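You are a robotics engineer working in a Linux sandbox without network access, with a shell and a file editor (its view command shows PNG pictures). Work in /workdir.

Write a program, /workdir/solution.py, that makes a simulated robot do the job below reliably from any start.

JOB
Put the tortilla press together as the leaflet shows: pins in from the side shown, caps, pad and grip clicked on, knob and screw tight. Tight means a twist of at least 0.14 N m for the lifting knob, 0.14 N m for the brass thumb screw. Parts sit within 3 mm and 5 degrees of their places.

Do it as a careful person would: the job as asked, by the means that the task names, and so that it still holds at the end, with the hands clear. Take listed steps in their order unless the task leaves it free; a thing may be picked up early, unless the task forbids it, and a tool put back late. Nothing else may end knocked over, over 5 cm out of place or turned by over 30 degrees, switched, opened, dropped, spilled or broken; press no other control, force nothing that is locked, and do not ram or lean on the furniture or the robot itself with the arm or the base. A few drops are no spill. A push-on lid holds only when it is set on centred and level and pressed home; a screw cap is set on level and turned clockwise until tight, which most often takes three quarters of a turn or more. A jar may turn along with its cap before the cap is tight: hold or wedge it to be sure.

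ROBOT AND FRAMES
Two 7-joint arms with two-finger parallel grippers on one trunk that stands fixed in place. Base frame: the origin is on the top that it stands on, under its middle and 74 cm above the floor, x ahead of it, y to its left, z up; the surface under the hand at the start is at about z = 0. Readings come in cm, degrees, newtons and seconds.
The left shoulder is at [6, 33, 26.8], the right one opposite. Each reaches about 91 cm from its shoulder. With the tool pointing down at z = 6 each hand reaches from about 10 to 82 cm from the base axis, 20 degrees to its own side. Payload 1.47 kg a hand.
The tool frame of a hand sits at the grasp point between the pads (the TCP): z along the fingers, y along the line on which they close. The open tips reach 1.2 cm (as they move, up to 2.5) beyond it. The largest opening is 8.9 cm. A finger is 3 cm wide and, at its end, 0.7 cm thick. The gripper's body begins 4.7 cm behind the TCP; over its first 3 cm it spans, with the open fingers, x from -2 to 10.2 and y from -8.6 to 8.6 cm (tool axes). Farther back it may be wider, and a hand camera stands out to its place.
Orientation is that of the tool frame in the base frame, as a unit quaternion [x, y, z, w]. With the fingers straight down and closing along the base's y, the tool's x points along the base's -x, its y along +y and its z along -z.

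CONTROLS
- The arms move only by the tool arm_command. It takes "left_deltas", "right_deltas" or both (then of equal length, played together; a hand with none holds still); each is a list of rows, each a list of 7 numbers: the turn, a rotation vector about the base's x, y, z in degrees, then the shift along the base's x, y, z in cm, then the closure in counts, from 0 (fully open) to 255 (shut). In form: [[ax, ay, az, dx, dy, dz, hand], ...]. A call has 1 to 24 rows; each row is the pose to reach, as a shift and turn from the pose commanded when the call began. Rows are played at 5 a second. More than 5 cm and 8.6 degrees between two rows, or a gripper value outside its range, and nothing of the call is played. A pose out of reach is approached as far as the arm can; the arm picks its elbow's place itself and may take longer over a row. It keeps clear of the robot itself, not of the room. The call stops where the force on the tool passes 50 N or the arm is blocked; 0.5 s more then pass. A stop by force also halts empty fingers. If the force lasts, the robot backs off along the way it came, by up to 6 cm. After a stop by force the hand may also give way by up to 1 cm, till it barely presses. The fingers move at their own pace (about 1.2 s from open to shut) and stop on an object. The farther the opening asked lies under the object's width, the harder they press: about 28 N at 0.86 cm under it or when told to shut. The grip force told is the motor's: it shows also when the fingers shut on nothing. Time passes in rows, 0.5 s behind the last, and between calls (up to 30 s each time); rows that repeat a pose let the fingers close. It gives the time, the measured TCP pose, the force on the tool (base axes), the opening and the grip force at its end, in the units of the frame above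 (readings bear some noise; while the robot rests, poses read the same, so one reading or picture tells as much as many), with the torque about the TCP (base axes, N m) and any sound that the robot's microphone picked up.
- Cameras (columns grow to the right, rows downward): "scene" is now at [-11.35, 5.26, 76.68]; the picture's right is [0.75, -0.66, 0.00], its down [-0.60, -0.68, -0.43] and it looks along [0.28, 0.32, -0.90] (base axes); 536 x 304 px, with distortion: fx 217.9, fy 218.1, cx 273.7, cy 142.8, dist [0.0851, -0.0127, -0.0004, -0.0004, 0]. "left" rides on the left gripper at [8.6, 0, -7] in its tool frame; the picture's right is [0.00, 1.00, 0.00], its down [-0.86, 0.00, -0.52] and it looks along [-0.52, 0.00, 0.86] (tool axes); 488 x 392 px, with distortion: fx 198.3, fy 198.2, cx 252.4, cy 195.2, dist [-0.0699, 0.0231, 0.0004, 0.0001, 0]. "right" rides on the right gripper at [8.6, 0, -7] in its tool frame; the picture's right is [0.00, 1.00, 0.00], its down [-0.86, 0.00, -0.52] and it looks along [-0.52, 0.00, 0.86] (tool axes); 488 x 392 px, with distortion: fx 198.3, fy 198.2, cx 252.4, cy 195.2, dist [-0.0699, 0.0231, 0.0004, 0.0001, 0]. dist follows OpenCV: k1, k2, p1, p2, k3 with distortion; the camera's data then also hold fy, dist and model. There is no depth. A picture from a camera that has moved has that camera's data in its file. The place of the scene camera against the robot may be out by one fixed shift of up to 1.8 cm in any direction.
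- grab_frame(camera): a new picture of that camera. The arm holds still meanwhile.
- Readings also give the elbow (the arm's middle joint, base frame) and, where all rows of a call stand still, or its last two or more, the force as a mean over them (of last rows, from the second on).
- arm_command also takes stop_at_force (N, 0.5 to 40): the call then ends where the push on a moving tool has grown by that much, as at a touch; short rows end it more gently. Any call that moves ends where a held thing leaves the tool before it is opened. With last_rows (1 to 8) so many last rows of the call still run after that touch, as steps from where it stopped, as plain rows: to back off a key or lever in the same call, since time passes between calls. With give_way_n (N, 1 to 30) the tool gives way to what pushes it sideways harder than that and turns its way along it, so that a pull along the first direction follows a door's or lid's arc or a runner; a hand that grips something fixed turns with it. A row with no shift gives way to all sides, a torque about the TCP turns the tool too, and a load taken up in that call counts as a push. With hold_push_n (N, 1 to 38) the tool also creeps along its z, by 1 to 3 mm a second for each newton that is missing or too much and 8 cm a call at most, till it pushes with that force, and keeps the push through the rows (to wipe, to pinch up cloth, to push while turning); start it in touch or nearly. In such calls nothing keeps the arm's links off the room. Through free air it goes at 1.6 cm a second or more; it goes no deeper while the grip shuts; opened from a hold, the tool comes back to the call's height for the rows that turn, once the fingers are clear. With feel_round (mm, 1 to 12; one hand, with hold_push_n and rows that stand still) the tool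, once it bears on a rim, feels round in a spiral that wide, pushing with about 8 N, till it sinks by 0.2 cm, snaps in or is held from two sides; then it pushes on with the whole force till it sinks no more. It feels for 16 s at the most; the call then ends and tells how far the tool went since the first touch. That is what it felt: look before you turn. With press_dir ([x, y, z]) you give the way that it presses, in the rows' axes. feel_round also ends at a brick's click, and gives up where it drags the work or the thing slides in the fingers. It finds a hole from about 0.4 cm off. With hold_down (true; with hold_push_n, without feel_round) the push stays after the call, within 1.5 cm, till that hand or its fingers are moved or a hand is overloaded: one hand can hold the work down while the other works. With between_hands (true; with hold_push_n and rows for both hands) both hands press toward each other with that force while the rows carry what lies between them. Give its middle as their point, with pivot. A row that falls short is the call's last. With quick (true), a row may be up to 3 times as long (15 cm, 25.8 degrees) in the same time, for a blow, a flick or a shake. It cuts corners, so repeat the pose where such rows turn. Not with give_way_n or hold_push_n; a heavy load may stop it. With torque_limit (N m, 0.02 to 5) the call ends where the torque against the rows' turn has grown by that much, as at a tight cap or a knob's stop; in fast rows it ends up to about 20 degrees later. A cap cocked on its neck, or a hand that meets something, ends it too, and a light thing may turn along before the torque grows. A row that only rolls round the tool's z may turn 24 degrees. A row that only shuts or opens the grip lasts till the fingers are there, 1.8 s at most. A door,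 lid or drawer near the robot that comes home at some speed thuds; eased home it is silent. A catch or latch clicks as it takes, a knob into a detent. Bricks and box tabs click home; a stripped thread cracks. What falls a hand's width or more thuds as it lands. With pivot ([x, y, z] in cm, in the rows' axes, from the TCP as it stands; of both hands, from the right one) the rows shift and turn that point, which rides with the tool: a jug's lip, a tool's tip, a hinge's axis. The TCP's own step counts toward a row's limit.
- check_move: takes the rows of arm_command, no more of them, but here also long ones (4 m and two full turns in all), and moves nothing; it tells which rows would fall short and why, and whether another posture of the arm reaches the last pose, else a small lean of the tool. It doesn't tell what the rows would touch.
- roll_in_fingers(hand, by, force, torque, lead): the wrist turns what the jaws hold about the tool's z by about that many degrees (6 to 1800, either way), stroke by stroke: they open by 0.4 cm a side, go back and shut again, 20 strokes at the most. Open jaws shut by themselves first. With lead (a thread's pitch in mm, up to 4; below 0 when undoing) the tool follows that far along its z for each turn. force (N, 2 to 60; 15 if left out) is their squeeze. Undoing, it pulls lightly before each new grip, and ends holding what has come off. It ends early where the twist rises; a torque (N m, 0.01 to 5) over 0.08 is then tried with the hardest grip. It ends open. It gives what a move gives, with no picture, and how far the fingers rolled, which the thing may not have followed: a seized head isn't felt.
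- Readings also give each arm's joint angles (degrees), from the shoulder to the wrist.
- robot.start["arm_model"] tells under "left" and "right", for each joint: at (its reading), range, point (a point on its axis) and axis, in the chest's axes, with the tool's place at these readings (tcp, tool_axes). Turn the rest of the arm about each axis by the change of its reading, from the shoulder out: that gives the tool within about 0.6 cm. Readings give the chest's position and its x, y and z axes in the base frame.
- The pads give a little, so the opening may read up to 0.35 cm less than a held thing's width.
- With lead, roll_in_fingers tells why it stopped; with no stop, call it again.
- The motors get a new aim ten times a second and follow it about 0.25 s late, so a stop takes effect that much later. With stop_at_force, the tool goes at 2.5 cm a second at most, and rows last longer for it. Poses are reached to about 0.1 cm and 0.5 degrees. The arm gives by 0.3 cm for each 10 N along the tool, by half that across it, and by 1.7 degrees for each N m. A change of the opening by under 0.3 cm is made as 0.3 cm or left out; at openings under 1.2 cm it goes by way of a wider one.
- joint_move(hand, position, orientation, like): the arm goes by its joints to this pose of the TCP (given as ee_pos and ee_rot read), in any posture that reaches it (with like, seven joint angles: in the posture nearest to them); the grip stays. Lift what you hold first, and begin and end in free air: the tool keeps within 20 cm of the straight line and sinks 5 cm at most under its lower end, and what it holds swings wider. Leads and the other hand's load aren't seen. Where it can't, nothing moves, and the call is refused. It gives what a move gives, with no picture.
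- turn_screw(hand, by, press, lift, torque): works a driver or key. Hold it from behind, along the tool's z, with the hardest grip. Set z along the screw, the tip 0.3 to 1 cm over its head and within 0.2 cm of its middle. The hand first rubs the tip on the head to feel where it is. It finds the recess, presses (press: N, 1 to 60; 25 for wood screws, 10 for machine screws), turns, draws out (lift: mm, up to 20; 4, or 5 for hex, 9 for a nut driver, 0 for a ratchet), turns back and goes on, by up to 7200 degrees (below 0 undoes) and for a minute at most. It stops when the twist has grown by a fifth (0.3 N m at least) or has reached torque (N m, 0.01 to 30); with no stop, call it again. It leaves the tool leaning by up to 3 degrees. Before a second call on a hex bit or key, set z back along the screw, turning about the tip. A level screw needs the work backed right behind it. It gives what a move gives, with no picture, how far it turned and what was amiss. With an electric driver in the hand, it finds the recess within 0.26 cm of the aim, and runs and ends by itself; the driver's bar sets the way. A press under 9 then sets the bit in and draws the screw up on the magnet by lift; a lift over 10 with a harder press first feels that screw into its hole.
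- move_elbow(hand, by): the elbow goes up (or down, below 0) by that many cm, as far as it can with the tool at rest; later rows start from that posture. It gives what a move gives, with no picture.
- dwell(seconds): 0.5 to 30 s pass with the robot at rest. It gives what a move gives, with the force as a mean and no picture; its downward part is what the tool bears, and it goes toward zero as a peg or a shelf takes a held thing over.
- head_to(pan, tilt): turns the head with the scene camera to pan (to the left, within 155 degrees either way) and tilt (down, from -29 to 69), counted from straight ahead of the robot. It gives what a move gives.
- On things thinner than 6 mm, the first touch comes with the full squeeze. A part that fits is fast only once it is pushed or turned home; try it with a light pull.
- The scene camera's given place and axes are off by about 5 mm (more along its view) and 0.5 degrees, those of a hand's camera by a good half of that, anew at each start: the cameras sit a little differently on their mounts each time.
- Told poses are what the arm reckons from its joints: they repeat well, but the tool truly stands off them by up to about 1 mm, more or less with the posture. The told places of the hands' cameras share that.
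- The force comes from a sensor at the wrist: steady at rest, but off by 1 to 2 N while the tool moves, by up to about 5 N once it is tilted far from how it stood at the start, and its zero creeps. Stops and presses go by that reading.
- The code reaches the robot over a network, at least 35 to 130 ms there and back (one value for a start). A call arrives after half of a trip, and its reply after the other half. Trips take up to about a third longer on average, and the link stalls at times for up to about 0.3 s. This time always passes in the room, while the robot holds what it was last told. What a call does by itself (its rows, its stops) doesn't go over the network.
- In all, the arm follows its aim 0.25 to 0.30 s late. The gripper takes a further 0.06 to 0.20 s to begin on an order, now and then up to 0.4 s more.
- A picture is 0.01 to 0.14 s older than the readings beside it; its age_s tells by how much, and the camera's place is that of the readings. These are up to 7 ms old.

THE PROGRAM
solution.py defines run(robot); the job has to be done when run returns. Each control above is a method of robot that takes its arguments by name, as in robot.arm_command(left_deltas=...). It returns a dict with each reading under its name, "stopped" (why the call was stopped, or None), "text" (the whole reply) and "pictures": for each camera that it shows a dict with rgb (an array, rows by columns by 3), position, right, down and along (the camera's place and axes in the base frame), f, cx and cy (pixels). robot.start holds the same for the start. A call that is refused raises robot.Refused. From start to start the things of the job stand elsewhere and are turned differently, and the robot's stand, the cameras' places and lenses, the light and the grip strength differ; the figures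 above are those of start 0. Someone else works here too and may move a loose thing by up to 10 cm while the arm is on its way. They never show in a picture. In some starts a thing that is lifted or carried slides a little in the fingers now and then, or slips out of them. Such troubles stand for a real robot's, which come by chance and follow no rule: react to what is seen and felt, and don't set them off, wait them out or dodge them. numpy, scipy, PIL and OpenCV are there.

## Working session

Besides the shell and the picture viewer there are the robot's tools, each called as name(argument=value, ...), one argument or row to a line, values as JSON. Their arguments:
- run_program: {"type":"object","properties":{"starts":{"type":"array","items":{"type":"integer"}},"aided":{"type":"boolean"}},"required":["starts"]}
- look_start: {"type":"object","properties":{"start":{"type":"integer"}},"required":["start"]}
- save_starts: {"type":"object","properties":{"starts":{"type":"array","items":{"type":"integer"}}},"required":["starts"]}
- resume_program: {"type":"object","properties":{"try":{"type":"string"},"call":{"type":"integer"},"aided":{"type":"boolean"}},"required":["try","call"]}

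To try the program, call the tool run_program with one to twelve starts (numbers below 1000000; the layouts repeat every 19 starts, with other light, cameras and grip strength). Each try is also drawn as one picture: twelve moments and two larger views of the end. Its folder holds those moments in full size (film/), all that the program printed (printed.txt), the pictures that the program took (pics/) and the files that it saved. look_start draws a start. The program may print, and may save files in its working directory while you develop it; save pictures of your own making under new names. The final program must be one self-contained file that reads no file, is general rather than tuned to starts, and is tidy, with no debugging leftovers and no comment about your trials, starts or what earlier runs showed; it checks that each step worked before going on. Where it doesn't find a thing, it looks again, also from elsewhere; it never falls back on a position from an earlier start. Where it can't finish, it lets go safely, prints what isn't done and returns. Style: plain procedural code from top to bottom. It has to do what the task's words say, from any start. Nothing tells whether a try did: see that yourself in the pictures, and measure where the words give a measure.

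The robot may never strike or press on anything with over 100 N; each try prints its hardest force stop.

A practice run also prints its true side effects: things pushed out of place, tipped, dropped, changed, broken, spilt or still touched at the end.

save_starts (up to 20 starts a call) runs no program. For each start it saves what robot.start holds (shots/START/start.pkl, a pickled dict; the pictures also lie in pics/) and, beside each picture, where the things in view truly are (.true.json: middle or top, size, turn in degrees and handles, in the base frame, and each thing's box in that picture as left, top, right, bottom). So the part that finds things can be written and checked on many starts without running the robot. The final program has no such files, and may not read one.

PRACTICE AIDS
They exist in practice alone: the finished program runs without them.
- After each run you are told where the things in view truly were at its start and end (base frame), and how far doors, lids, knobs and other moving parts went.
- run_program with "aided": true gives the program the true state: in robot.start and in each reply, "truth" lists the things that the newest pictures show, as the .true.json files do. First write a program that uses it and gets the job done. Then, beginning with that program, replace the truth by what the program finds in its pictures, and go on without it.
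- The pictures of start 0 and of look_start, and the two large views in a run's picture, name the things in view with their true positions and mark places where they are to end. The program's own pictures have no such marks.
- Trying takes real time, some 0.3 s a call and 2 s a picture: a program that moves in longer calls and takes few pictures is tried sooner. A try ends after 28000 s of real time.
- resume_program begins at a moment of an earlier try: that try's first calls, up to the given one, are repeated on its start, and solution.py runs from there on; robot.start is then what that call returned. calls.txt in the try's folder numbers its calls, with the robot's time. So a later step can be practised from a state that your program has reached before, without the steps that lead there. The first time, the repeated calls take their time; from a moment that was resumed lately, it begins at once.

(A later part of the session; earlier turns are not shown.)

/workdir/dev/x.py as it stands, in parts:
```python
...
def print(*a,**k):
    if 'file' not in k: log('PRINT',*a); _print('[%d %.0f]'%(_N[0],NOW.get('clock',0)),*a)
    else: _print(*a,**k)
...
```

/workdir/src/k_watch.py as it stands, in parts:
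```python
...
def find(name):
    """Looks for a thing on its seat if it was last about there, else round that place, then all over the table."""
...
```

```bash
cd /workdir && sed -n 1541,1990p solution.py
```

```text
    """Makes sure how the held part sits in the fingers: as it was taken, unless it has clearly slid down."""
    name, hand = LOAD["name"], LOAD["hand"]
    down = unit(-tool(hand)[2, :3] * [1, 0, 1])
    pivot = frame(Z * (tip_reach(gap(hand)) - 0.7), np.column_stack([np.cross(Y, down), Y, down]))
    squashed = np.diag([1, min(1, gap(hand) / 2.12) if name == "grip" else 1, 1, 1])
    fits = [fit(shape_of(name), shifted(squashed @ LOAD["taken"], down * drop), views, SLID if drop else AS_TAKEN, pivot, NARROW, held=True)
            for drop in (0, 0.3, 0.6, 0.9, 1.2)]
    T, share = max(fits[1:], key=lambda found: found[1])
    if share < fits[0][1] + (0.22 if kind_of(name) in ("pin", "screw") else 0.13):
        T, share = fits[0]
    if share < 0.48 - 0.03 * NOW["troubles"]:
        LOAD["misses"] = np.inf
        raise Trouble("the %s has turned in the fingers" % name)
    T = inverse(squashed) @ T
    LOAD["frame"] = frame(T[:3, 3], Rotation.from_matrix(T[:3, :3]).as_matrix())
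    for view in views:
        view["loads"] = [(shape_of(name), view["tool"] @ LOAD["frame"])]
    if NOW["troubles"] < 8 and ends_match(name, load_frame(), views[-1:]) < -0.25:
        LOAD["misses"] = np.inf
        raise Trouble("the %s is held the wrong way round" % name)



# ---------------------------------------------------------------- taking and placing

# How far from its seat a part has entered, the force that ends its way in, and the sideways offsets to try if it misses.
ACROSS = [(0, 0), (0.2, 0), (-0.2, 0), (0, 0.2), (0, -0.2)]
ALONG_HINGE = [(x, 0) for x in (0, 0.12, -0.12, 0.25, -0.25, 0.4, -0.4)]
ENTRY = {"liner": (0.0, 3, [(0, 0)]), "plate": (1.3, 3, ALONG_HINGE), "lever": (1.3, 3, ALONG_HINGE),
         "pin": (6.3, 6, [(0, 0), (0.35, 0), (-0.35, 0), (0.7, 0), (0, 0.3), (0, -0.3)]), "cap": (0.1, 6, [(0, 0)]),
         "grip": (5.9, 10, [(0, 0), (0.3, 0), (-0.3, 0), (0, 0.25), (0, -0.25)]),
         "pad": (0.2, 7, ACROSS), "knob": (0.55, 4, ACROSS), "screw": (0.85, 4, [(0, 0)])}


def let_go(hand, opening):
    """Opens the fingers and draws them back."""
    if LOAD:
        WORLD[LOAD["name"]] = load_frame()
        LOAD.clear()
    set_gap(hand, opening)
    move(hand, backed(hand, tool(hand), 3.0), 1.0)


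def close_at(hand, goal, name):
    """Lowers the open fingers round a part and shuts them on it."""
    kind = kind_of(name)
    settle(hand, backed(hand, goal, 2.5))
    if push(hand, goal, 6, 0.5) <= 0.27:
        settle(hand, goal)
        set_gap(hand, 0)
    if abs(gap(hand) - WIDTH[kind]) > 0.38:
        why = "did not close on" if CLOSURE[hand] == 255 else "met something on their way to"
        FAILED.append((hand, goal))
        let_go(hand, OPENING[kind])
        if name not in BEARER:
            forget(name)
        raise Trouble("the fingers %s the %s" % (why, name))


def grasp(name, way):
    """Goes to a loose part, looks where it is now, and shuts the fingers on it. Gives its frame in the tool's axes."""
    hand, start, views = way["hand"], way["start"], []
    travel(hand, lifted(hand, start @ way["grasp"], 8 * Z))
    set_gap(hand, OPENING[kind_of(name)])
    for _ in range(2):
        if views:
            move(hand, backed(hand, start @ way["grasp"], 2.5))
        views.append(look(hand))
        check_loose(name, views)
        T = WORLD[name]
        start = T if kind_of(name) in HANDLES else frame(T[:3, 3], axes_about(T[:3, 2], start[:3, 0]))
        if apart(start, way["start"]) > 1.5:
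            raise Trouble("the %s lies otherwise than it seemed" % name)
    close_at(hand, start @ way["grasp"], name)
    held = inverse(tool(hand)) @ start
    centred = inverse(way["grasp"])
    held[:3, :3] = Rotation.align_vectors([Y], [held[:3, :3] @ centred[1, :3]])[0].as_matrix() @ held[:3, :3]
    held[1, 3] -= at(held, way["grasp"][:3, 3])[1]
    return held


def shove(name, places, costs):
    """Shoves a thing over the table to one of some places with the shut fingers. Tells whether there was a way to."""
    way = way_to_shove(name, places, costs)
    if way:
        hand, start, heavy = way["hand"], way["start"], name == "base"
        travel(hand, lifted(hand, start, 8 * Z))
        set_gap(hand, 0)
        if push(hand, lifted(hand, start, 1.5 * Z), 3, 0.25) > 0.7 or push(hand, shifted(start, -0.4 * Z), 3, 0.25) > 0.7:
            move(hand, backed(hand, tool(hand), 4.0), 1.0)
            give_up(hand, start)
        rise = Z * (tool(hand)[2, 3] + 0.12 - start[2, 3])
        move(hand, shifted(start, rise))
        if push(hand, shifted(way["end"], rise), 32 if heavy else 9) > 2.5:
            FAILED.append((hand, start))
        shift = tool(hand)[:3, 3] - start[:3, 3] - rise
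        move(hand, shifted(tool(hand), -0.8 * unit(shift)))
        move(hand, backed(hand, tool(hand), 4.0), 1.0)
        put(name, shifted(WORLD[name], shift - 0.8 * unit(shift)))
        forget(name)
    return bool(way)


def make_room(gain=1.5):
    """Slides the base to where the hands have more room, if there is such a place: by its lugs while it is light."""
    places, costs = roomier_places((0, -8, 8, -16, 16), gain)
    way = best_way("base", WORLD["base"], places, False, costs)
    if ("plate" in BEARER or not way) and shove("base", *roomier_places((0,), gain)) or not way:
        return
    hand, held = way["hand"], grasp("base", way)
    goal = way["goal"] @ inverse(held)
    move(hand, shifted(tool(hand), 0.25 * Z))
    push(hand, shifted(goal, Z * (tool(hand)[2, 3] - goal[2, 3])), 28, 0.5)
    move(hand, shifted(tool(hand), -0.2 * Z))
    set_gap(hand, OPENING["base"])
    put("base", tool(hand) @ held)
    move(hand, shifted(tool(hand), 6 * Z))
    forget("base")


def fetch(name):
    """Takes a part in a way that gets it to its seat, or at least nearer to that."""
    if not seat_is_open(name):
        make_room(0.0)
        raise Trouble("there is no room to fit the %s" % name)
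    way = way_to_seat(name, WORLD[name])
    if not way or way["cost"] > 8:
        way = cheapest([way, way_by_table(name, WORLD[name])])
    if (not way or way["cost"] > 21) and name not in BEARER and shove(name, *handier_places(name)):
        return
    if not way:
        lose(name, "can't be taken")
    hand, held = way["hand"], grasp(name, way)
    del WORLD[name]
    LOAD.update(name=name, hand=hand, way=way, taken=held, frame=held, misses=0, lay=tool(hand) @ held, cradled=BEARER.pop(name, None))
    if push(hand, lifted(hand, tool(hand), 1.5 * Z), 10, 0.5) > 0.5:
        move(hand, LOAD["lay"] @ inverse(held), 0.5)
        let_go(hand, OPENING[kind_of(name)])
        raise Trouble("the %s is stuck" % name)


def set_down():
    """Puts the held part on the table: where that was planned, else at the handiest free spot, else where it lay."""
    name, hand, way, grasped = LOAD["name"], LOAD["hand"], LOAD["way"], inverse(LOAD["taken"])
    goal = way["goal"]
    if way["fitting"] or LOAD["misses"]:
        choices = [(LOAD["lay"][None], np.array([50.0 if LOAD["cradled"] else 0.0]))]
        choices += [releases(name, point, (rest_of(name, way["start"]),), (0.0, 0.5)) for point in free_spots(name, 6)]
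        goals, costs = map(np.concatenate, zip(*choices))
        costs += placing_strain(name, hand, goals, grasped[None], False)[0] + 0.03 * np.linalg.norm(goals[:, :3, 3] - tool(hand)[:3, 3], axis=1)
        goal = goals[costs.argmin()]
    travel(hand, lifted(hand, goal @ grasped, 4.5 * Z))
    push(hand, goal @ grasped, 4, 0.3)
    let_go(hand, OPENING[kind_of(name)])
    forget(name)


def line_up(name):
    """Carries the held part to the start of its way in. Gives its frame on the seat."""
    hand, lead_in, views = LOAD["hand"], frame(Z * LEAD_IN[kind_of(name)]), []
    goals = spins(name, seat_of(name))
    costs = placing_strain(name, hand, goals, inverse(LOAD["frame"])[None], True)[0]
    if not np.isfinite(costs.min()):
        LOAD["misses"] = np.inf
        raise Trouble("the %s can't be fitted as it is held" % name)
    spin = inverse(seat_of(name)) @ goals[costs.argmin()]
    planned = start = goals[costs.argmin()] @ lead_in @ inverse(LOAD["frame"])
    if name in ("plate", "lever"):
        travel(hand, hinge_viewpoint(hand, planned, 1 if name == "plate" else -1))
        views.append(look(hand))
    travel(hand, shifted(planned, 3.5 * Z))
    for lowered in (False, True):
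        if lowered and push(hand, start, 6, 0.5) > 0.5:
            move(hand, shifted(start, 3.5 * Z))
            raise Trouble("something is in the way of the %s" % name)
        views.append(look(hand))
        if not lowered:
            check_load(views)
        check_bearer(name, views)
        start = seat_of(name) @ spin @ lead_in @ inverse(LOAD["frame"])
        if apart(start, planned) > 1.2:
            raise Trouble("the %s or its seat has shifted" % name)
    return seat_of(name) @ spin


def deliver(name):
    """Brings the held part onto its seat and lets go of it."""
    kind, hand = kind_of(name), LOAD["hand"]
    goal, (entry, limit, offsets) = line_up(name), ENTRY[kind]

    def pose(back, offset=(0, 0)):
        level = axes_about(goal[:3, 2], Z if abs(goal[2, 2]) < 0.9 else goal[:3, 0])
        return shifted(goal, level @ [*offset, back]) @ inverse(LOAD["frame"])

    for offset in offsets:
        settle(hand, pose(LEAD_IN[kind], offset))
        if push(hand, pose(entry, offset), limit, 0.15) < (0.3 if len(offsets) > 1 else 0.7):
            break
        move(hand, pose(LEAD_IN[kind], offset), 0.5)
    else:
        if name == "grip" and LOAD["misses"] and not LOAD["cradled"]:
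            LOAD.update({key: LOAD[key] @ END_FOR_END for key in ("taken", "frame", "lay")}, misses=np.inf)
        raise Trouble("the %s does not go in" % name)
    if kind in ("plate", "lever", "pin", "grip"):
        home = pose(0.35 if kind == "grip" else -0.1, offset if kind in HANDLES else (0, 0))
        if push(hand, home, limit + (kind != "pin") * 2, 0.2 if kind in HANDLES else 0.4) > {"pin": 4.5, "lever": 0.6}.get(kind, 0.7):
            move(hand, pose(LEAD_IN[kind]), 0.5)
            DONE.discard({"back pin": "plate", "front pin": "lever"}.get(name))
            raise Trouble("the %s stops short of its seat" % name)
    if kind in THREADED:
        move(hand, shifted(load_frame() @ FIRST_TURN @ inverse(LOAD["frame"]), -0.08 * Z))
    let_go(hand, WIDTH[kind] + 1.2)
    WORLD[name], BEARER[name] = WORLD[name] if kind in THREADED else seat_of(name), SEATS[name][0]


# ---------------------------------------------------------------- making the parts fast

def come_to(name, tools, costs, opening, touching):
    """Brings a hand over the handiest of some tool frames, given in the axes of a part's bearer, and looks from there.

    Gives the hand, that frame's index and the views."""
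    bearer, maps = SEATS[name][0], obstacles(*touching)
    table = np.array([strain(hand, WORLD[bearer] @ tools, (opening,), maps) + costs for hand in HANDS])
    if not np.isfinite(table.min()):
        make_room(0.0)
        raise Trouble("there is no room to work on the %s" % name)
    row, index = np.unravel_index(table.argmin(), table.shape)
    hand, before, views = HANDS[row], WORLD[bearer], []
    if name in ("plate", "lever"):
        travel(hand, hinge_viewpoint(hand, before @ tools[index], -1))
        views.append(look(hand))
    travel(hand, shifted(before @ tools[index], 5 * Z))
    set_gap(hand, opening)
    views.append(look(hand))
    check_bearer(name, views)
    if apart(before, WORLD[bearer]) > 1.5:
        raise Trouble("the press has shifted")
    return hand, index, views


def holds_at_seat(name):
    """The fitting grasps of a part on its seat, in its bearer's axes, with what speaks against each."""
    tools, costs = grasps(kind_of(name), True)
    goals = spins(name, SEATS[name][1])
    return (goals[None] @ tools[:, None]).reshape(-1, 4, 4), np.repeat(costs, len(goals))


def out_of_seat(name, views):
    """Finds a part at its seat. Tells how far out it stands along its z."""
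    if not on_seat(name, views):
        FAILED.append((views[-1]["camera"], views[-1]["tool"]))
        lose(name, "is not on its seat")
    return standing_out(name)


def press_till_snap(hand, direction, step):
    """Presses on bit by bit. Tells whether a snap was heard."""
    snaps, start, before = NOW["snaps"], tool(hand)[:3, 3], np.array(NOW[hand + "_force"])
    for _ in range(14):
        stopped = move(hand, shifted(tool(hand), direction * step), step)
        if stopped or NOW["snaps"] > snaps or (before - NOW[hand + "_force"]) @ direction > 30 or (tool(hand)[:3, 3] - start) @ direction > 1.5:
            break
    return NOW["snaps"] > snaps


def check_lying(name):
    """Makes sure that the liner, the plate or the lever lies in its place, and centres it within its hinge's play."""
    hinged = {"plate": "back cap", "lever": "front cap"}.get(name) in DONE
    handles = ("knob", "screw") if hinged and name == "plate" else (name,)
    if len(handles) > 1:
        tools = np.array([SEATS[name][1] @ pointing_down(SEATS[handle][1][:3, 3] + Z * 3.7, yaw, lean) for handle in handles
                          for lean in (0, -15, 15) for yaw in (90, -90)])
        costs = np.zeros(len(tools))
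    else:
        tools, costs = holds_at_seat(name)
    hand, index, views = come_to(name, tools, costs, max(OPENING[handle] for handle in handles), handles)
    if not on_seat(name, views):
        FAILED.append((hand, tool(hand)))
        if not hinged:
            forget(name)
        raise Trouble("the %s is not seen on its seat" % name)
    off = inverse(seat_of(name)) @ WORLD[name]
    amiss = max(np.hypot(*off[:2, 3]), off[2, 3], np.linalg.norm(rotation_between(np.eye(4), off)) / 10)
    if hinged and abs(at(off, (0, 12 * (name == "lever"), 0))[0]) > 0.12:
        close_at(hand, WORLD["base"] @ tools[index], handles[index * len(handles) // len(tools)])
        let_go(hand, gap(hand) + 1.2)
    elif not hinged and amiss > (0.3 if name == "liner" else 0.45):
        del BEARER[name]
        raise Trouble("the %s lies askew" % name)


def push_pin_home(name):
    """Pushes a pin in if it stands out, or if its cap sits on it without having clicked."""
    tools, costs = holds_at_seat(name)
    hand, index, views = come_to(name, tools, costs, OPENING["pin"], (name,))
    out, cap = out_of_seat(name, views), name.replace("pin", "cap")
    if out > 0.17 or BEARER.get(cap) == SEATS[cap][0] and cap not in DONE:
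        home = WORLD["base"] @ tools[index]
        close_at(hand, shifted(home, seat_of(name)[:3, 2] * out), name)
        left = push(hand, shifted(home, seat_of(name)[:3, 2] * -0.3), 6, 0.2)
        let_go(hand, WIDTH["pin"] + 1.2)
        if left > 0.7:
            raise Trouble("the %s does not go home" % name)


def click_cap(name):
    """One finger holds the pin by pressing on its head, while the other squeezes the cap on.

    The fingers shut only as the press eases; the arm gives way sideways, so that their force goes into the cap."""
    pin, tip = name.replace("cap", "pin"), frame((-3.2, SEATS[name][1][1, 3], 4.4), turn(Y, 3))
    tools = np.array([tip @ pointing_down(X * OPEN_GAP / 2, yaw, lean) @ frame(-Z * tip_reach(OPEN_GAP))
                      for lean in (0, -12, 12) for yaw in (90, -90)])
    hand, index, views = come_to(name, tools, np.repeat([0, 1, 1], 2), OPEN_GAP, (name, pin))
    DONE.discard(pin)
    out = out_of_seat(name, views)
    if out_of_seat(pin, views) > 0.45:
        FAILED.append((hand, tool(hand)))
        raise Trouble("the %s has slid back" % pin)
    goal, snaps = shifted(WORLD["base"] @ tools[index], WORLD["base"][:3, 0] * max(0.0, out - 0.45)), NOW["snaps"]
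    settle(hand, shifted(goal, 1.2 * Z))
    wanted = NOW[hand + "_force"] + 4 * WORLD["base"][:3, 0]
    if push(hand, goal, 6, 0.2) < 0.8:
        firm = (28, 30, 26)[NOW["troubles"] % 3]
        for force, closure in [(8, 0), (18, 0), (firm, 0)] + [(firm - less, 255) for less in range(0, 16, 3)] + [(2, 255)]:
            squeezing = closure and NOW["snaps"] == snaps and (force == firm or gap(hand) < 8.5)
            CLOSURE[hand], aside = closure, (NOW[hand + "_force"] - wanted) * [1, 1, 0] * (0.025 if squeezing else 0)
            play(hand, [shifted(tool(hand), aside)] * 7, hold_push_n=force, press_dir=[0, 0, -1])
        set_gap(hand, gap(hand) + 0.8)
    move(hand, shifted(tool(hand), 3 * Z), 1.0)
    if NOW["snaps"] == snaps:
        FAILED.append((hand, goal))
        raise Trouble("the %s has not clicked" % name)
    DONE.add(pin)


def click_pad(name):
    """Presses the pad home with the shut fingers."""
    top = SEATS[name][1][2, 3] + CORNERS[name][:, 2].max()
    tools = np.array([pointing_down((0, 0, top + 0.5), yaw, lean) @ frame(-Z * tip_reach(0)) for lean in (0, -10, 10) for yaw in range(0, 360, 30)])
    hand, index, views = come_to(name, tools, np.repeat([0, 1, 1], 12), 0.0, (name,))
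    out_of_seat(name, views)
    goal, snaps = WORLD["plate"] @ tools[index], NOW["snaps"]
    move(hand, shifted(goal, Z))
    push(hand, shifted(goal, -Z), 6, 0.2)
    clicked = NOW["snaps"] > snaps or press_till_snap(hand, -Z, 0.15)
    move(hand, shifted(goal, 3 * Z))
    if not clicked:
        lose(name, "has not clicked")


def click_grip(name):
    """Takes the grip again and pushes it home; faster at each try, so that the press has no time to slide."""
    tools, costs = holds_at_seat(name)
    hand, index, views = come_to(name, tools, costs, OPENING[name], (name, "lever"))
    along = seat_of(name)[:3, 2]
    close_at(hand, shifted(WORLD["lever"] @ tools[index], along * out_of_seat(name, views)), name)
    start, clicked = tool(hand), press_till_snap(hand, -along, min(0.3 + 0.7 * NOW["troubles"], 2.4))
    move(hand, shifted(tool(hand), 0.25 * along + Z * (start[2, 3] - tool(hand)[2, 3])), 0.5)
    let_go(hand, OPENING[name])
    if not clicked:
        raise Trouble("the grip has not clicked")


def tighten(name):
    """Rolls the knob or the screw down its thread till the twist tells that it is tight."""
    place, run = SEATS[name][1][:3, 3], ENTRY[name][0]
    tools = np.array([pointing_down(place + Z * (3.65 + run), yaw) for yaw in range(0, 360, 15)])
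    hand, index, views = come_to(name, tools, 0, WIDTH[name] + 1.3, (name,))
    out = out_of_seat(name, views)
    goal = frame(middle_of(name, WORLD[name]) * [1, 1, 0] + Z * (seat_of(name)[2, 3] + 3.65 + out), (WORLD["plate"] @ tools[index])[:3, :3])
    close_at(hand, goal, name)
    stopped = None
    for _ in range(4):
        stopped = stopped or call("roll_in_fingers", hand=hand, by=1440, force=15, torque=0.21, lead=1.5 if name == "screw" else 1.0)
    let_go(hand, WIDTH[name] + 1.3)
    views = [look(hand)]
    check_bearer(name, views)
    if out_of_seat(name, views) > 0.3 or "twist" not in (stopped or ""):
        raise Trouble("the %s is not tight" % name)
    if name == "screw":
        DONE.discard("plate")


SECURE = {"liner": check_lying, "plate": check_lying, "lever": check_lying, "pin": push_pin_home, "cap": click_cap,
          "pad": click_pad, "grip": click_grip, "knob": tighten, "screw": tighten}


# ---------------------------------------------------------------- the job

def work_on(name):
    """Does the next thing that is needed to get a part home."""
    if LOAD and (LOAD["name"] != name or LOAD["misses"] > 2 or not LOAD["way"]["fitting"]):
        set_down()
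    elif LOST:
        find(next(iter(LOST)))
    elif LOAD:
        deliver(name)
    elif NOW.get("roomy for") != name and BEARER.get(name) != SEATS[name][0]:
        NOW["roomy for"] = name
        make_room(3.0 if "plate" in BEARER else 1.5)
    elif name not in BEARER and kind_of(name) in RESTS and name not in INSPECTED:
        inspect(name)
    elif BEARER.get(name) != SEATS[name][0]:
        fetch(name)
    else:
        SECURE[kind_of(name)](name)
        put(name, seat_of(name))
        DONE.add(name)


def assemble():
    """Works through the leaflet's steps that are not done. Tells whether all of them are done then."""
    rounds, troubles = dict.fromkeys(SEATS, 0), dict.fromkeys(SEATS, 0)
    while len(DONE) < len(SEATS):
        name = next(name for name in SEATS if name not in DONE)
        if rounds[name] > 70 or troubles[name] > 15:
            return False
        rounds[name] += 1
        NOW["troubles"] = troubles[name]
        try:
            work_on(name)
        except Trouble as trouble:
            print("%s: %s" % (name, trouble))
            troubles[name] += 1
            if LOAD:
                LOAD["misses"] += 1
    return True


def clear_away():
    """Puts down what is still held and takes the hands clear."""
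    for action in (lambda: LOAD and set_down(), lambda: LOAD and let_go(LOAD["hand"], OPEN_GAP), lambda: glide(BUSY[0], PARK[BUSY[0]])):
        try:
            action()
        except Trouble as trouble:
            print(trouble)


def run(robot):
    NOW.update(robot.start, robot=robot, snaps=0, surveys=0)
    LOST.update(dict.fromkeys(("base", "board", "liner", "plate", "pad", "knob", "screw")))
    if assemble():
        DONE.difference_update(("plate", "back pin", "lever", "front pin"))
        assemble()
    clear_away()
    missing = [name for name in SEATS if name not in DONE]
    print("Not done: " + ", ".join(missing) if missing else "The press is put together.")
```

```bash
cd /workdir && python3 - <<'E'
import re
s=open('src/k_watch.py').read().rstrip('\n')+'\n\n\n'
open('src/k_watch.py','w').write(s)
E
cat src/[a-y]_*.py > solution.py; python3 - <<'E'
import re,ast
s=open('/workdir/solution.py').read()
print(len(re.findall(r'\n\n\n\n',s)))
i=s.find('# ---------------------------------------------------------------- taking and placing'); print(repr(s[i-80:i+10]))
E
```

```text
0
'] = np.inf\n        raise Trouble("the %s is held the wrong way round" % name)\n\n\n# --------'
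```

```bash
cd /workdir && python3 - <<'E'
import ast,glob
a=ast.dump(ast.parse(open('solution.py').read()))
b=ast.dump(ast.parse(''.join(open(f).read() for f in sorted(glob.glob('old/src_054/[a-y]_*.py')))))
print(a==b)
E
cp solution.py old/solution_final.py; md5sum solution.py
```

```text
True
3a1c1972a496be3e0e9afe7038c4591c  solution.py
```

run_program(
  starts=[116,117,118,119,120,121,122,123,124,125,126,127],
)

```text
start 116: the program ran to its end; ended at 1106 s after 451 calls; force stops 0; side effects: none; picture: runs/055_start116/film.png
truly, at the start (base frame, cm): press base middle [27.3, 28.8, 2.4], turned 102.0 degrees; press liner middle [39.7, 51.9, 1.2], turned -97.0 degrees; top plate middle [15.4, 52.4, 1.6], turned 141.0 degrees; press lever middle [36.3, 12.0, 3.3], turned -89.0 degrees; hinge pin middle [26.2, 2.6, 2.1], turned -179.0 degrees; hinge pin middle [31.2, 2.6, 2.1], turned -179.0 degrees; pin cap middle [26.4, -4.5, 1.6], turned -179.0 degrees; pin cap middle [31.4, -4.4, 1.6], turned -179.0 degrees; lever pad middle [52.4, -10.4, 0.7], turned 86.0 degrees; lifting knob middle [19.1, 8.4, 1.5], turned 16.0 degrees; brass thumb screw middle [45.0, 28.5, 1.3], turned -1.0 degrees; lever grip middle [43.3, 5.5, 1.9], turned -89.0 degrees; parts board middle [37.6, 4.6, 2.6], turned -89.0 degrees; sausage slice middle [42.0, -12.7, 1.5], turned -82.0 degrees; sausage slice middle [35.5, -12.7, 1.5], turned -90.0 degrees; cheese cube middle [42.0, -18.7, 1.7], turned -82.0 degrees
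truly, at the end (base frame, cm): press base middle [36.4, 37.3, 2.4], turned 118.0 degrees; press liner middle [35.6, 38.5, 3.4], turned 118.0 degrees; top plate middle [35.2, 36.6, 4.0], turned 117.0 degrees; press lever middle [36.8, 37.5, 4.9], turned 118.0 degrees; hinge pin middle [45.1, 41.5, 3.5], turned 28.0 degrees; hinge pin middle [28.1, 32.5, 3.5], turned -153.0 degrees; pin cap middle [43.2, 45.2, 3.5], turned 29.0 degrees; lever pad middle [36.5, 37.3, 5.4], turned 106.0 degrees; lifting knob middle [40.7, 33.8, 5.2], turned 101.0 degrees; brass thumb screw middle [36.2, 42.7, 4.8], turned 63.0 degrees; lever grip middle [30.4, 34.1, 6.8], turned 118.0 degrees; skewer leaflet middle [63.4, -37.0, 13.3], turned -90.0 degrees; skewer stand middle [37.5, -37.0, 1.5], turned -90.0 degrees; cheese cube middle [42.0, -18.7, 1.7], turned -82.0 degrees; steel pick middle [22.3, -33.0, 5.8], turned -90.0 degrees; steel pick middle [22.3, -37.0, 5.8], turned -90.0 degrees
The press is put together.

start 117: the program ran to its end; ended at 1892 s after 885 calls; force stops 0; side effects: none; picture: runs/055_start117/film.png
truly, at the start (base frame, cm): press base middle [31.9, 35.1, 2.4], turned -92.0 degrees; press liner middle [36.9, 62.3, 1.2], turned -12.0 degrees; top plate middle [8.8, 59.1, 1.6], turned 179.0 degrees; press lever middle [35.2, 21.0, 3.3], turned -93.0 degrees; hinge pin middle [24.6, 12.1, 2.1], turned 177.0 degrees; hinge pin middle [29.6, 11.9, 2.1], turned 177.0 degrees; pin cap middle [24.4, 5.0, 1.6], turned 177.0 degrees; pin cap middle [29.4, 4.8, 1.6], turned 177.0 degrees; lever pad middle [13.6, 4.2, 0.7], turned -77.0 degrees; lifting knob middle [48.3, 28.8, 1.5], turned 11.0 degrees; brass thumb screw middle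 [16.2, 12.5, 1.3], turned 133.0 degrees; lever grip middle [41.8, 14.0, 1.9], turned -93.0 degrees; parts board middle [36.1, 13.4, 2.6], turned -93.0 degrees; sausage slice middle [35.5, -2.7, 1.5], turned -90.0 degrees; sausage slice middle [42.0, -2.7, 1.5], turned -82.0 degrees; sausage slice middle [29.0, -2.7, 1.5], turned -98.0 degrees
truly, at the end (base frame, cm): press base middle [31.9, 35.1, 2.4], turned -92.0 degrees; press liner middle [31.9, 33.6, 3.4], turned -92.0 degrees; top plate middle [33.3, 35.1, 4.0], turned -92.0 degrees; press lever middle [31.5, 35.0, 4.9], turned -92.0 degrees; hinge pin middle [22.3, 35.6, 3.5], turned 178.0 degrees; pin cap middle [22.2, 31.5, 0.8], turned 177.0 degrees; pin cap middle [41.3, 31.0, 3.6], turned 179.0 degrees; lever pad middle [31.8, 35.2, 5.4], turned -11.0 degrees; lifting knob middle [29.8, 40.2, 5.2], turned 176.0 degrees; brass thumb screw middle [29.4, 30.2, 4.8], turned -51.0 degrees; lever grip middle [41.9, 14.0, 1.9], turned -93.0 degrees; skewer leaflet middle [63.4, -27.0, 13.3], turned -90.0 degrees; skewer stand middle [37.5, -27.0, 1.5], turned -90.0 degrees; narrow tasting plate middle [39.0, -46.2, 0.4], turned -90.0 degrees; steel pick middle [22.3, -31.0, 5.8], turned -90.0 degrees; steel pick middle [22.3, -27.0, 5.8], turned -90.0 degrees
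screw: the screw has slipped out of the fingers
screw: the fingers met something on their way to the screw
front cap: the front cap has turned in the fingers
front cap: the front cap is held the wrong way round
front cap: the front cap is held the wrong way round
front cap: the front cap is held the wrong way round
front cap: the front cap is held the wrong way round
front cap: the front cap is held the wrong way round
front cap: the front cap is held the wrong way round
front cap: the front cap is held the wrong way round
front cap: the front cap is not on its seat
front cap: the front cap can't be taken
front cap: the front cap can't be taken
front cap: the front cap can't be taken
front cap: the front cap can't be taken
front cap: the front cap can't be taken
front cap: the front cap can't be taken
front cap: the front cap can't be taken
Not done: front cap, grip

start 118: the program ran to its end; ended at 1124 s after 473 calls; force stops 0; side effects: none; picture: runs/055_start118/film.png
truly, at the start (base frame, cm): press base middle [37.0, 27.6, 2.4], turned 74.0 degrees; press liner middle [45.0, 50.4, 1.2], turned 90.0 degrees; top plate middle [23.3, 52.1, 1.6], turned 134.0 degrees; press lever middle [31.7, 11.8, 3.3], turned -92.0 degrees; hinge pin middle [21.2, 2.9, 2.1], turned 178.0 degrees; hinge pin middle [26.2, 2.7, 2.1], turned 178.0 degrees; pin cap middle [21.0, -4.2, 1.6], turned 178.0 degrees; pin cap middle [26.0, -4.4, 1.6], turned 178.0 degrees; lever pad middle [36.4, -4.2, 1.5], turned -50.0 degrees; lifting knob middle [12.1, 0.8, 1.5], turned -12.0 degrees; brass thumb screw middle [51.4, -8.2, 1.3], turned -174.0 degrees; lever grip middle [38.4, 4.9, 1.9], turned -92.0 degrees; rubber pad middle [25.1, 48.8, 0.1],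 turned -87.0 degrees; sausage slice middle [42.0, -12.7, 1.5], turned -82.0 degrees; parts board middle [32.7, 4.3, 2.6], turned -92.0 degrees; sausage slice middle [35.5, -12.7, 1.5], turned -90.0 degrees
truly, at the end (base frame, cm): press base middle [38.0, 29.9, 2.4], turned 83.0 degrees; press liner middle [38.0, 31.3, 3.4], turned 83.0 degrees; top plate middle [36.5, 30.0, 4.0], turned 82.0 degrees; press lever middle [38.4, 29.9, 4.9], turned 83.0 degrees; hinge pin middle [47.5, 28.3, 3.5], turned -7.0 degrees; hinge pin middle [28.4, 30.7, 3.5], turned 173.0 degrees; pin cap middle [48.0, 32.5, 3.6], turned -7.0 degrees; lever pad middle [37.9, 29.8, 5.4], turned -81.0 degrees; lifting knob middle [39.4, 24.6, 5.2], turned 32.0 degrees; brass thumb screw middle [40.8, 34.5, 4.8], turned -147.0 degrees; lever grip middle [31.2, 30.7, 6.8], turned 83.0 degrees; skewer leaflet middle [63.4, -37.0, 13.3], turned -90.0 degrees; skewer stand middle [37.5, -37.0, 1.5], turned -90.0 degrees; cheese cube middle [42.0, -18.7, 1.7], turned -82.0 degrees; steel pick middle [22.3, -37.0, 5.8], turned -90.0 degrees; steel pick middle [22.3, -33.0, 5.8], turned -90.0 degrees
liner: the base is not where it was
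The press is put together.

start 119: the program ran to its end; ended at 991 s after 413 calls; force stops 0; side effects: none; picture: runs/055_start119/film.png
truly, at the start (base frame, cm): press base middle [35.5, 47.5, 2.4], turned 180.0 degrees; press liner middle [43.0, 73.4, 1.2], turned -90.0 degrees; top plate middle [10.6, 63.7, 1.6], turned -65.0 degrees; press lever middle [34.6, 30.5, 3.3], turned -87.0 degrees; hinge pin middle [24.9, 20.6, 2.1], turned -177.0 degrees; hinge pin middle [29.9, 20.8, 2.1], turned -177.0 degrees; pin cap middle [25.4, 13.5, 1.6], turned -177.0 degrees; pin cap middle [30.4, 13.8, 1.6], turned -177.0 degrees; lever pad middle [22.7, 44.9, 0.7], turned 10.0 degrees; lifting knob middle [35.8, 18.8, 2.3], turned 94.0 degrees; brass thumb screw middle [52.0, 16.9, 1.3], turned -136.0 degrees; lever grip middle [41.9, 24.2, 1.9], turned -87.0 degrees; cheese cube middle [42.0, 1.3, 1.7], turned -82.0 degrees; sausage slice middle [42.0, 7.3, 1.5], turned -82.0 degrees; press leaflet middle [62.5, 52.4, 13.3], turned -90.0 degrees; skewer leaflet middle [63.4, -17.0, 13.3], turned -90.0 degrees
truly, at the end (base frame, cm): press base middle [35.5, 47.5, 2.4], turned 180.0 degrees; press liner middle [34.0, 47.5, 3.4], turned -180.0 degrees; top plate middle [35.5, 46.0, 4.0], turned -179.0 degrees; press lever middle [35.5, 47.9, 4.9], turned -180.0 degrees; hinge pin middle [35.9, 57.1, 3.5], turned 90.0 degrees; hinge pin middle [35.9, 37.9, 3.5], turned 90.0 degrees; pin cap middle [31.7, 57.1, 3.6], turned 90.0 degrees; pin cap middle [31.7, 37.9, 3.5], turned 90.0 degrees; lever pad middle [35.5, 47.4, 5.4], turned 12.0 degrees; lifting knob middle [40.5, 49.7, 5.2], turned -179.0 degrees; brass thumb screw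 middle [30.5, 49.6, 4.8], turned -88.0 degrees; lever grip middle [35.5, 40.6, 6.8], turned -180.0 degrees; narrow tasting plate middle [39.0, -36.2, 0.4], turned -90.0 degrees; skewer leaflet middle [63.4, -17.0, 13.3], turned -90.0 degrees; skewer stand middle [37.5, -17.0, 1.5], turned -90.0 degrees; steel pick middle [22.3, -21.0, 5.8], turned -90.0 degrees
The press is put together.

start 120: the program ran to its end; ended at 1121 s after 503 calls; force stops 0; side effects: none; picture: runs/055_start120/film.png
truly, at the start (base frame, cm): press base middle [34.6, 30.3, 2.4], turned -93.0 degrees; press liner middle [41.2, 53.5, 1.2], turned 20.0 degrees; top plate middle [13.1, 52.6, 1.6], turned -100.0 degrees; press lever middle [35.3, 11.7, 3.3], turned -88.0 degrees; hinge pin middle [25.4, 2.0, 2.1], turned -178.0 degrees; hinge pin middle [30.4, 2.2, 2.1], turned -178.0 degrees; pin cap middle [25.7, -5.1, 1.6], turned -178.0 degrees; pin cap middle [30.7, -4.9, 1.6], turned -178.0 degrees; lever pad middle [49.3, 18.1, 0.7], turned 160.0 degrees; lifting knob middle [13.1, 10.5, 1.5], turned -124.0 degrees; brass thumb screw middle [34.8, 3.8, 2.1], turned -4.0 degrees; lever grip middle [42.5, 5.2, 1.9], turned -88.0 degrees; parts board middle [36.8, 4.2, 2.6], turned -88.0 degrees; sausage slice middle [42.0, -12.7, 1.5], turned -82.0 degrees; press leaflet middle [63.0, 26.6, 13.3], turned -90.0 degrees; sausage slice middle [35.5, -12.7, 1.5], turned -90.0 degrees
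truly, at the end (base frame, cm): press base middle [34.6, 30.3, 2.4], turned -93.0 degrees; press liner middle [34.5, 28.8, 3.4], turned -93.0 degrees; top plate middle [36.0, 30.2, 4.0], turned -94.0 degrees; press lever middle [34.2, 30.3, 4.9], turned -94.0 degrees; hinge pin middle [25.0, 31.3, 3.5], turned 177.0 degrees; pin cap middle [24.8, 27.0, 3.5], turned 177.0 degrees; lever pad middle [34.5, 30.3, 5.4], turned -19.0 degrees; lifting knob middle [32.6, 35.4, 5.2], turned -17.0 degrees; brass thumb screw middle [32.0, 25.5, 4.8], turned 17.0 degrees; lever grip middle [41.5, 29.9, 6.8], turned -94.0 degrees; skewer leaflet middle [63.4, -37.0, 13.3], turned -90.0 degrees; skewer stand middle [37.5, -37.0, 1.5], turned -90.0 degrees; cheese cube middle [42.0, -18.7, 1.7], turned -82.0 degrees; steel pick middle [22.3, -33.0, 5.8], turned -90.0 degrees; steel pick middle [22.3, -37.0, 5.8], turned -90.0 degrees; steel pick middle [22.3, -41.0, 5.8], turned -90.0 degrees
The press is put together.

start 121: the program ran to its end; ended at 1032 s after 436 calls; force stops 0; side effects: none; picture: runs/055_start121/film.png
truly, at the start (base frame, cm): press base middle [35.6, 35.3, 2.4], turned 87.0 degrees; press liner middle [30.6, 64.1, 1.3], turned -176.0 degrees; top plate middle [11.0, 57.2, 1.6], turned -92.0 degrees; press lever middle [32.7, 21.5, 3.3], turned -90.0 degrees; hinge pin middle [22.6, 12.2, 2.1], turned -180.0 degrees; hinge pin middle [27.6, 12.2, 2.1], turned -180.0 degrees; pin cap middle [22.6, 5.1, 1.6], turned 180.0 degrees; pin cap middle [27.6, 5.1, 1.6], turned 180.0 degrees; lever pad middle [54.0, 7.8, 0.7], turned 16.0 degrees; lifting knob middle [7.6, 12.0, 1.5], turned 177.0 degrees; brass thumb screw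 middle [17.0, 22.4, 1.3], turned -125.0 degrees; lever grip middle [39.7, 14.9, 1.9], turned -90.0 degrees; sausage slice middle [42.0, -2.7, 1.5], turned -82.0 degrees; cheese cube middle [42.0, -8.7, 1.7], turned -82.0 degrees; sausage slice middle [35.5, -2.7, 1.5], turned -90.0 degrees; cheese cube middle [35.5, -8.7, 1.7], turned -90.0 degrees
truly, at the end (base frame, cm): press base middle [37.1, 38.4, 2.4], turned 83.0 degrees; top plate middle [35.6, 38.7, 4.0], turned 83.0 degrees; press lever middle [37.6, 38.5, 4.9], turned 83.0 degrees; hinge pin middle [46.6, 36.9, 3.5], turned 172.0 degrees; pin cap middle [47.2, 41.1, 3.6], turned 172.0 degrees; lever pad middle [37.1, 38.5, 5.4], turned 65.0 degrees; lifting knob middle [38.6, 33.2, 5.2], turned -122.0 degrees; brass thumb screw middle [39.9, 43.1, 4.8], turned -4.0 degrees; lever grip middle [30.3, 39.3, 6.8], turned 83.0 degrees; skewer leaflet middle [63.4, -27.0, 13.3], turned -90.0 degrees; skewer stand middle [37.5, -27.0, 1.5], turned -90.0 degrees; narrow tasting plate middle [39.0, -46.2, 0.4], turned -90.0 degrees; steel pick middle [22.3, -31.0, 5.8], turned -90.0 degrees; steel pick middle [22.3, -27.0, 5.8], turned -90.0 degrees; steel pick middle [22.3, -23.0, 5.8], turned -90.0 degrees; rubber pad middle [17.3, 58.8, 0.1], turned -87.0 degrees
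The press is put together.

start 122: the program ran to its end; ended at 1105 s after 467 calls; force stops 0; side effects: none; picture: runs/055_start122/film.png
truly, at the start (base frame, cm): press base middle [22.6, 17.1, 2.4], turned -108.0 degrees; press liner middle [44.6, 38.5, 1.2], turned -92.0 degrees; top plate middle [23.5, 40.9, 1.6], turned -66.0 degrees; press lever middle [32.7, 1.5, 3.3], turned -90.0 degrees; hinge pin middle [22.6, -7.8, 2.1], turned -180.0 degrees; hinge pin middle [27.6, -7.8, 2.1], turned -180.0 degrees; pin cap middle [22.6, -14.9, 1.6], turned 180.0 degrees; pin cap middle [27.6, -14.9, 1.6], turned 180.0 degrees; lever pad middle [41.2, 10.2, 0.7], turned -128.0 degrees; lifting knob middle [11.1, -0.4, 1.5], turned -50.0 degrees; brass thumb screw middle [17.3, -19.0, 1.3], turned 159.0 degrees; lever grip middle [39.7, -5.1, 1.9], turned -90.0 degrees; parts board middle [34.0, -6.0, 2.6], turned -90.0 degrees; sausage slice middle [42.0, -22.7, 1.5], turned -82.0 degrees; sausage slice middle [35.5, -22.7, 1.5], turned -90.0 degrees; sausage slice middle [29.0, -22.7, 1.5], turned -98.0 degrees
truly, at the end (base frame, cm): press base middle [32.0, 21.7, 2.4], turned -105.0 degrees; press liner middle [31.7, 20.3, 3.4], turned -105.0 degrees; top plate middle [33.4, 21.4, 4.0], turned -105.0 degrees; press lever middle [31.6, 21.9, 4.9], turned -105.0 degrees; hinge pin middle [22.8, 24.5, 3.5], turned 166.0 degrees; hinge pin middle [41.4, 19.6, 3.5], turned 166.0 degrees; pin cap middle [21.7, 20.4, 3.5], turned 166.0 degrees; pin cap middle [40.3, 15.5, 3.5], turned 166.0 degrees; lever pad middle [32.0, 21.8, 5.4], turned -119.0 degrees; lifting knob middle [31.2, 27.2, 5.2], turned -96.0 degrees; brass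 thumb screw middle [28.5, 17.5, 4.8], turned -175.0 degrees; lever grip middle [38.7, 20.1, 6.8], turned -105.0 degrees; skewer leaflet middle [63.4, -47.0, 13.3], turned -90.0 degrees; cheese cube middle [42.0, -28.7, 1.7], turned -82.0 degrees; cheese cube middle [35.5, -28.7, 1.7], turned -90.0 degrees; sausage slice middle [42.0, -22.7, 1.5], turned -82.0 degrees
The press is put together.

start 123: the program ran to its end; ended at 983 s after 429 calls; force stops 0; side effects: none; picture: runs/055_start123/film.png
truly, at the start (base frame, cm): press base middle [33.0, 10.8, 2.4], turned -94.0 degrees; press liner middle [41.5, 30.1, 1.2], turned -88.0 degrees; top plate middle [22.0, 32.3, 1.6], turned 8.0 degrees; press lever middle [32.7, -8.5, 3.3], turned -90.0 degrees; hinge pin middle [22.6, -17.8, 2.1], turned -180.0 degrees; hinge pin middle [27.6, -17.8, 2.1], turned -180.0 degrees; pin cap middle [22.6, -24.9, 1.6], turned 180.0 degrees; pin cap middle [27.6, -24.9, 1.6], turned 180.0 degrees; lever pad middle [40.1, -25.9, 1.5], turned -162.0 degrees; lifting knob middle [7.7, 6.2, 1.5], turned -138.0 degrees; brass thumb screw middle [37.5, -3.0, 1.3], turned 48.0 degrees; lever grip middle [39.7, -15.2, 1.9], turned -90.0 degrees; parts board middle [34.0, -16.0, 2.6], turned -90.0 degrees; sausage slice middle [35.5, -32.7, 1.5], turned -90.0 degrees; sausage slice middle [29.0, -32.7, 1.5], turned -98.0 degrees; sausage slice middle [42.0, -32.7, 1.5], turned -82.0 degrees
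truly, at the end (base frame, cm): press base middle [33.0, 10.8, 2.4], turned -94.0 degrees; press liner middle [33.0, 9.3, 3.4], turned -94.0 degrees; top plate middle [34.4, 10.6, 4.0], turned -93.0 degrees; press lever middle [32.5, 10.7, 4.9], turned -94.0 degrees; hinge pin middle [23.4, 11.9, 3.5], turned 176.0 degrees; hinge pin middle [42.5, 10.5, 3.5], turned 176.0 degrees; pin cap middle [23.1, 7.7, 3.6], turned -8.0 degrees; pin cap middle [42.2, 6.3, 3.5], turned 176.0 degrees; lever pad middle [32.9, 10.7, 5.4], turned 179.0 degrees; lifting knob middle [31.0, 15.8, 5.2], turned -92.0 degrees; brass thumb screw middle [30.4, 5.8, 4.8], turned 58.0 degrees; lever grip middle [39.8, 10.2, 6.8], turned -94.0 degrees; cheese cube middle [42.0, -38.7, 1.7], turned -82.0 degrees; sausage slice middle [42.0, -32.7, 1.5], turned -82.0 degrees; cheese cube middle [35.5, -38.7, 1.7], turned -90.0 degrees; sausage slice middle [35.5, -32.7, 1.5], turned -90.0 degrees
The press is put together.

start 124: the program ran to its end; ended at 1116 s after 470 calls; force stops 0; side effects: none; picture: runs/055_start124/film.png
truly, at the start (base frame, cm): press base middle [26.1, 24.6, 2.4], turned -92.0 degrees; press liner middle [43.1, 49.0, 1.2], turned -89.0 degrees; top plate middle [19.9, 48.9, 1.6], turned -162.0 degrees; press lever middle [32.7, 11.5, 3.3], turned -90.0 degrees; hinge pin middle [22.6, 2.2, 2.1], turned -180.0 degrees; hinge pin middle [27.6, 2.2, 2.1], turned -180.0 degrees; pin cap middle [22.6, -4.9, 1.6], turned 180.0 degrees; pin cap middle [27.6, -4.9, 1.6], turned 180.0 degrees; lever pad middle [17.9, 5.3, 0.7], turned -3.0 degrees; lifting knob middle [43.6, 24.9, 1.5], turned -126.0 degrees; brass thumb screw middle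 [51.4, -3.1, 1.3], turned 124.0 degrees; lever grip middle [39.7, 4.8, 1.9], turned -90.0 degrees; parts board middle [34.0, 4.0, 2.6], turned -90.0 degrees; sausage slice middle [35.5, -12.7, 1.5], turned -90.0 degrees; sausage slice middle [42.0, -12.7, 1.5], turned -82.0 degrees; sausage slice middle [29.0, -12.7, 1.5], turned -98.0 degrees
truly, at the end (base frame, cm): press base middle [33.9, 30.1, 2.4], turned -96.0 degrees; press liner middle [33.6, 28.5, 3.4], turned -95.0 degrees; top plate middle [35.3, 29.9, 4.0], turned -95.0 degrees; press lever middle [33.4, 30.0, 4.9], turned -96.0 degrees; hinge pin middle [24.3, 31.4, 3.5], turned 175.0 degrees; pin cap middle [23.9, 27.2, 3.6], turned 175.0 degrees; pin cap middle [43.0, 25.1, 3.5], turned 174.0 degrees; lever pad middle [33.8, 30.1, 5.4], turned 63.0 degrees; lifting knob middle [32.1, 35.3, 5.2], turned -57.0 degrees; brass thumb screw middle [31.1, 25.3, 4.8], turned 136.0 degrees; lever grip middle [40.6, 29.3, 6.8], turned -96.0 degrees; skewer leaflet middle [63.4, -37.0, 13.3], turned -90.0 degrees; skewer stand middle [37.5, -37.0, 1.5], turned -90.0 degrees; cheese cube middle [42.0, -18.7, 1.7], turned -82.0 degrees; steel pick middle [22.3, -37.0, 5.8], turned -90.0 degrees; steel pick middle [22.3, -33.0, 5.8], turned -90.0 degrees
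The press is put together.

start 125: the program ran to its end; ended at 1194 s after 507 calls; force stops 0; side effects: none; picture: runs/055_start125/film.png
truly, at the start (base frame, cm): press base middle [25.5, 18.3, 2.4], turned -102.0 degrees; press liner middle [41.3, 41.6, 1.2], turned -66.0 degrees; top plate middle [20.8, 39.9, 1.6], turned 2.0 degrees; press lever middle [35.0, 2.5, 3.3], turned -85.0 degrees; hinge pin middle [25.7, -7.8, 2.1], turned -175.0 degrees; hinge pin middle [30.7, -7.3, 2.1], turned -175.0 degrees; pin cap middle [26.5, -14.8, 1.6], turned -175.0 degrees; pin cap middle [31.4, -14.3, 1.6], turned -175.0 degrees; lever pad middle [50.1, -3.9, 1.5], turned -179.0 degrees; lifting knob middle [20.2, -24.9, 1.5], turned 137.0 degrees; brass thumb screw middle [43.1, -17.4, 1.2], turned 11.0 degrees; lever grip middle [42.6, -3.5, 1.9], turned -85.0 degrees; sausage slice middle [35.5, -22.7, 1.5], turned -90.0 degrees; sausage slice middle [42.0, -22.7, 1.5], turned -82.0 degrees; parts board middle [37.0, -4.9, 2.6], turned -85.0 degrees; sausage slice middle [29.0, -22.7, 1.5], turned -98.0 degrees
truly, at the end (base frame, cm): press base middle [30.1, 18.8, 2.4], turned -111.0 degrees; press liner middle [29.4, 17.3, 3.4], turned -110.0 degrees; top plate middle [31.4, 18.4, 4.0], turned -111.0 degrees; press lever middle [29.7, 19.0, 4.9], turned -110.0 degrees; hinge pin middle [21.2, 22.6, 3.5], turned 160.0 degrees; hinge pin middle [39.2, 15.9, 3.5], turned 160.0 degrees; pin cap middle [19.7, 18.6, 3.6], turned -40.0 degrees; pin cap middle [37.7, 11.9, 3.6], turned 160.0 degrees; lever pad middle [30.0, 18.9, 5.4], turned 72.0 degrees; lifting knob middle [29.7, 24.4, 5.2], turned 57.0 degrees; brass thumb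 screw middle [26.2, 15.0, 4.8], turned -156.0 degrees; lever grip middle [36.5, 16.5, 6.8], turned -110.0 degrees; skewer leaflet middle [63.4, -47.0, 13.3], turned -90.0 degrees; cheese cube middle [42.0, -28.7, 1.7], turned -82.0 degrees; cheese cube middle [35.5, -28.7, 1.7], turned -90.0 degrees; sausage slice middle [42.0, -22.7, 1.5], turned -82.0 degrees
liner: the base is not where it was
The press is put together.

start 126: the program ran to its end; ended at 1167 s after 520 calls; force stops 0; side effects: none; picture: runs/055_start126/film.png
truly, at the start (base frame, cm): press base middle [17.2, 59.1, 2.4], turned 169.0 degrees; press liner middle [40.9, 76.2, 1.2], turned -84.0 degrees; top plate middle [18.7, 86.7, 1.6], turned 110.0 degrees; press lever middle [32.7, 41.5, 3.3], turned -90.0 degrees; hinge pin middle [22.6, 32.2, 2.1], turned -180.0 degrees; hinge pin middle [27.6, 32.2, 2.1], turned -180.0 degrees; pin cap middle [22.6, 25.1, 1.6], turned 180.0 degrees; pin cap middle [27.6, 25.1, 1.6], turned 180.0 degrees; lever pad middle [11.9, 42.6, 0.7], turned -22.0 degrees; lifting knob middle [39.5, 53.5, 1.5], turned 118.0 degrees; brass thumb screw middle [21.9, 18.7, 1.3], turned 163.0 degrees; lever grip middle [39.7, 34.8, 1.9], turned -90.0 degrees; skewer leaflet middle [63.4, -7.0, 13.3], turned -90.0 degrees; cheese cube middle [42.0, 11.3, 1.7], turned -82.0 degrees; skewer stand middle [37.5, -7.0, 1.5], turned -90.0 degrees; cheese cube middle [35.5, 11.3, 1.7], turned -90.0 degrees
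truly, at the end (base frame, cm): press base middle [18.2, 62.6, 2.4], turned 169.0 degrees; press liner middle [16.8, 63.0, 3.4], turned 169.0 degrees; top plate middle [18.0, 61.2, 4.0], turned 168.0 degrees; press lever middle [18.2, 63.1, 4.9], turned 169.0 degrees; hinge pin middle [20.5, 72.0, 3.5], turned -102.0 degrees; pin cap middle [16.3, 72.9, 3.5], turned -102.0 degrees; lever pad middle [18.3, 62.6, 5.4], turned -21.0 degrees; lifting knob middle [23.6, 63.8, 5.2], turned -180.0 degrees; brass thumb screw middle [13.8, 65.8, 4.8], turned 51.0 degrees; rubber pad middle [23.7, 81.3, 0.1], turned -87.0 degrees; narrow tasting plate middle [39.0, -26.2, 0.4], turned -90.0 degrees; skewer leaflet middle [63.4, -7.0, 13.3], turned -90.0 degrees
plate: the plate does not go in
plate: the plate has turned in the fingers
The press is put together.

start 127: the program ran to its end; ended at 1142 s after 487 calls; force stops 0; side effects: none; picture: runs/055_start127/film.png
truly, at the start (base frame, cm): press base middle [32.2, 28.7, 2.4], turned -79.0 degrees; press liner middle [41.6, 52.1, 1.2], turned -107.0 degrees; top plate middle [15.6, 51.5, 1.6], turned 91.0 degrees; press lever middle [33.5, 12.3, 3.3], turned -91.0 degrees; hinge pin middle [23.2, 3.1, 2.1], turned 179.0 degrees; hinge pin middle [28.2, 3.0, 2.1], turned 179.0 degrees; pin cap middle [23.2, -4.0, 1.6], turned 179.0 degrees; pin cap middle [28.2, -4.1, 1.6], turned 179.0 degrees; lever pad middle [6.4, -10.7, 0.7], turned -144.0 degrees; lifting knob middle [13.2, 0.0, 1.5], turned -79.0 degrees; brass thumb screw middle [50.5, 7.2, 1.3], turned -146.0 degrees; lever grip middle [40.4, 5.5, 1.9], turned -91.0 degrees; sausage slice middle [42.0, -12.7, 1.5], turned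 -82.0 degrees; parts board middle [34.6, 4.8, 2.6], turned -91.0 degrees; sausage slice middle [35.5, -12.7, 1.5], turned -90.0 degrees; cheese cube middle [42.0, -18.7, 1.7], turned -82.0 degrees
truly, at the end (base frame, cm): press base middle [35.6, 29.7, 2.4], turned -80.0 degrees; press liner middle [35.9, 28.3, 3.4], turned -80.0 degrees; top plate middle [37.1, 30.1, 4.0], turned -81.0 degrees; press lever middle [35.2, 29.6, 4.9], turned -81.0 degrees; hinge pin middle [26.1, 28.5, 3.5], turned -170.0 degrees; pin cap middle [26.8, 24.3, 3.5], turned -170.0 degrees; lever pad middle [35.6, 29.8, 5.4], turned -66.0 degrees; lifting knob middle [32.6, 34.4, 5.2], turned -14.0 degrees; brass thumb screw middle [34.2, 24.5, 4.8], turned -17.0 degrees; lever grip middle [42.4, 30.7, 6.8], turned -81.0 degrees; skewer leaflet middle [63.4, -37.0, 13.3], turned -90.0 degrees; skewer stand middle [37.5, -37.0, 1.5], turned -90.0 degrees; cheese cube middle [42.0, -18.7, 1.7], turned -82.0 degrees; steel pick middle [22.3, -33.0, 5.8], turned -90.0 degrees; steel pick middle [22.3, -37.0, 5.8], turned -90.0 degrees; steel pick middle [22.3, -41.0, 5.8], turned -90.0 degrees
The press is put together.
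```

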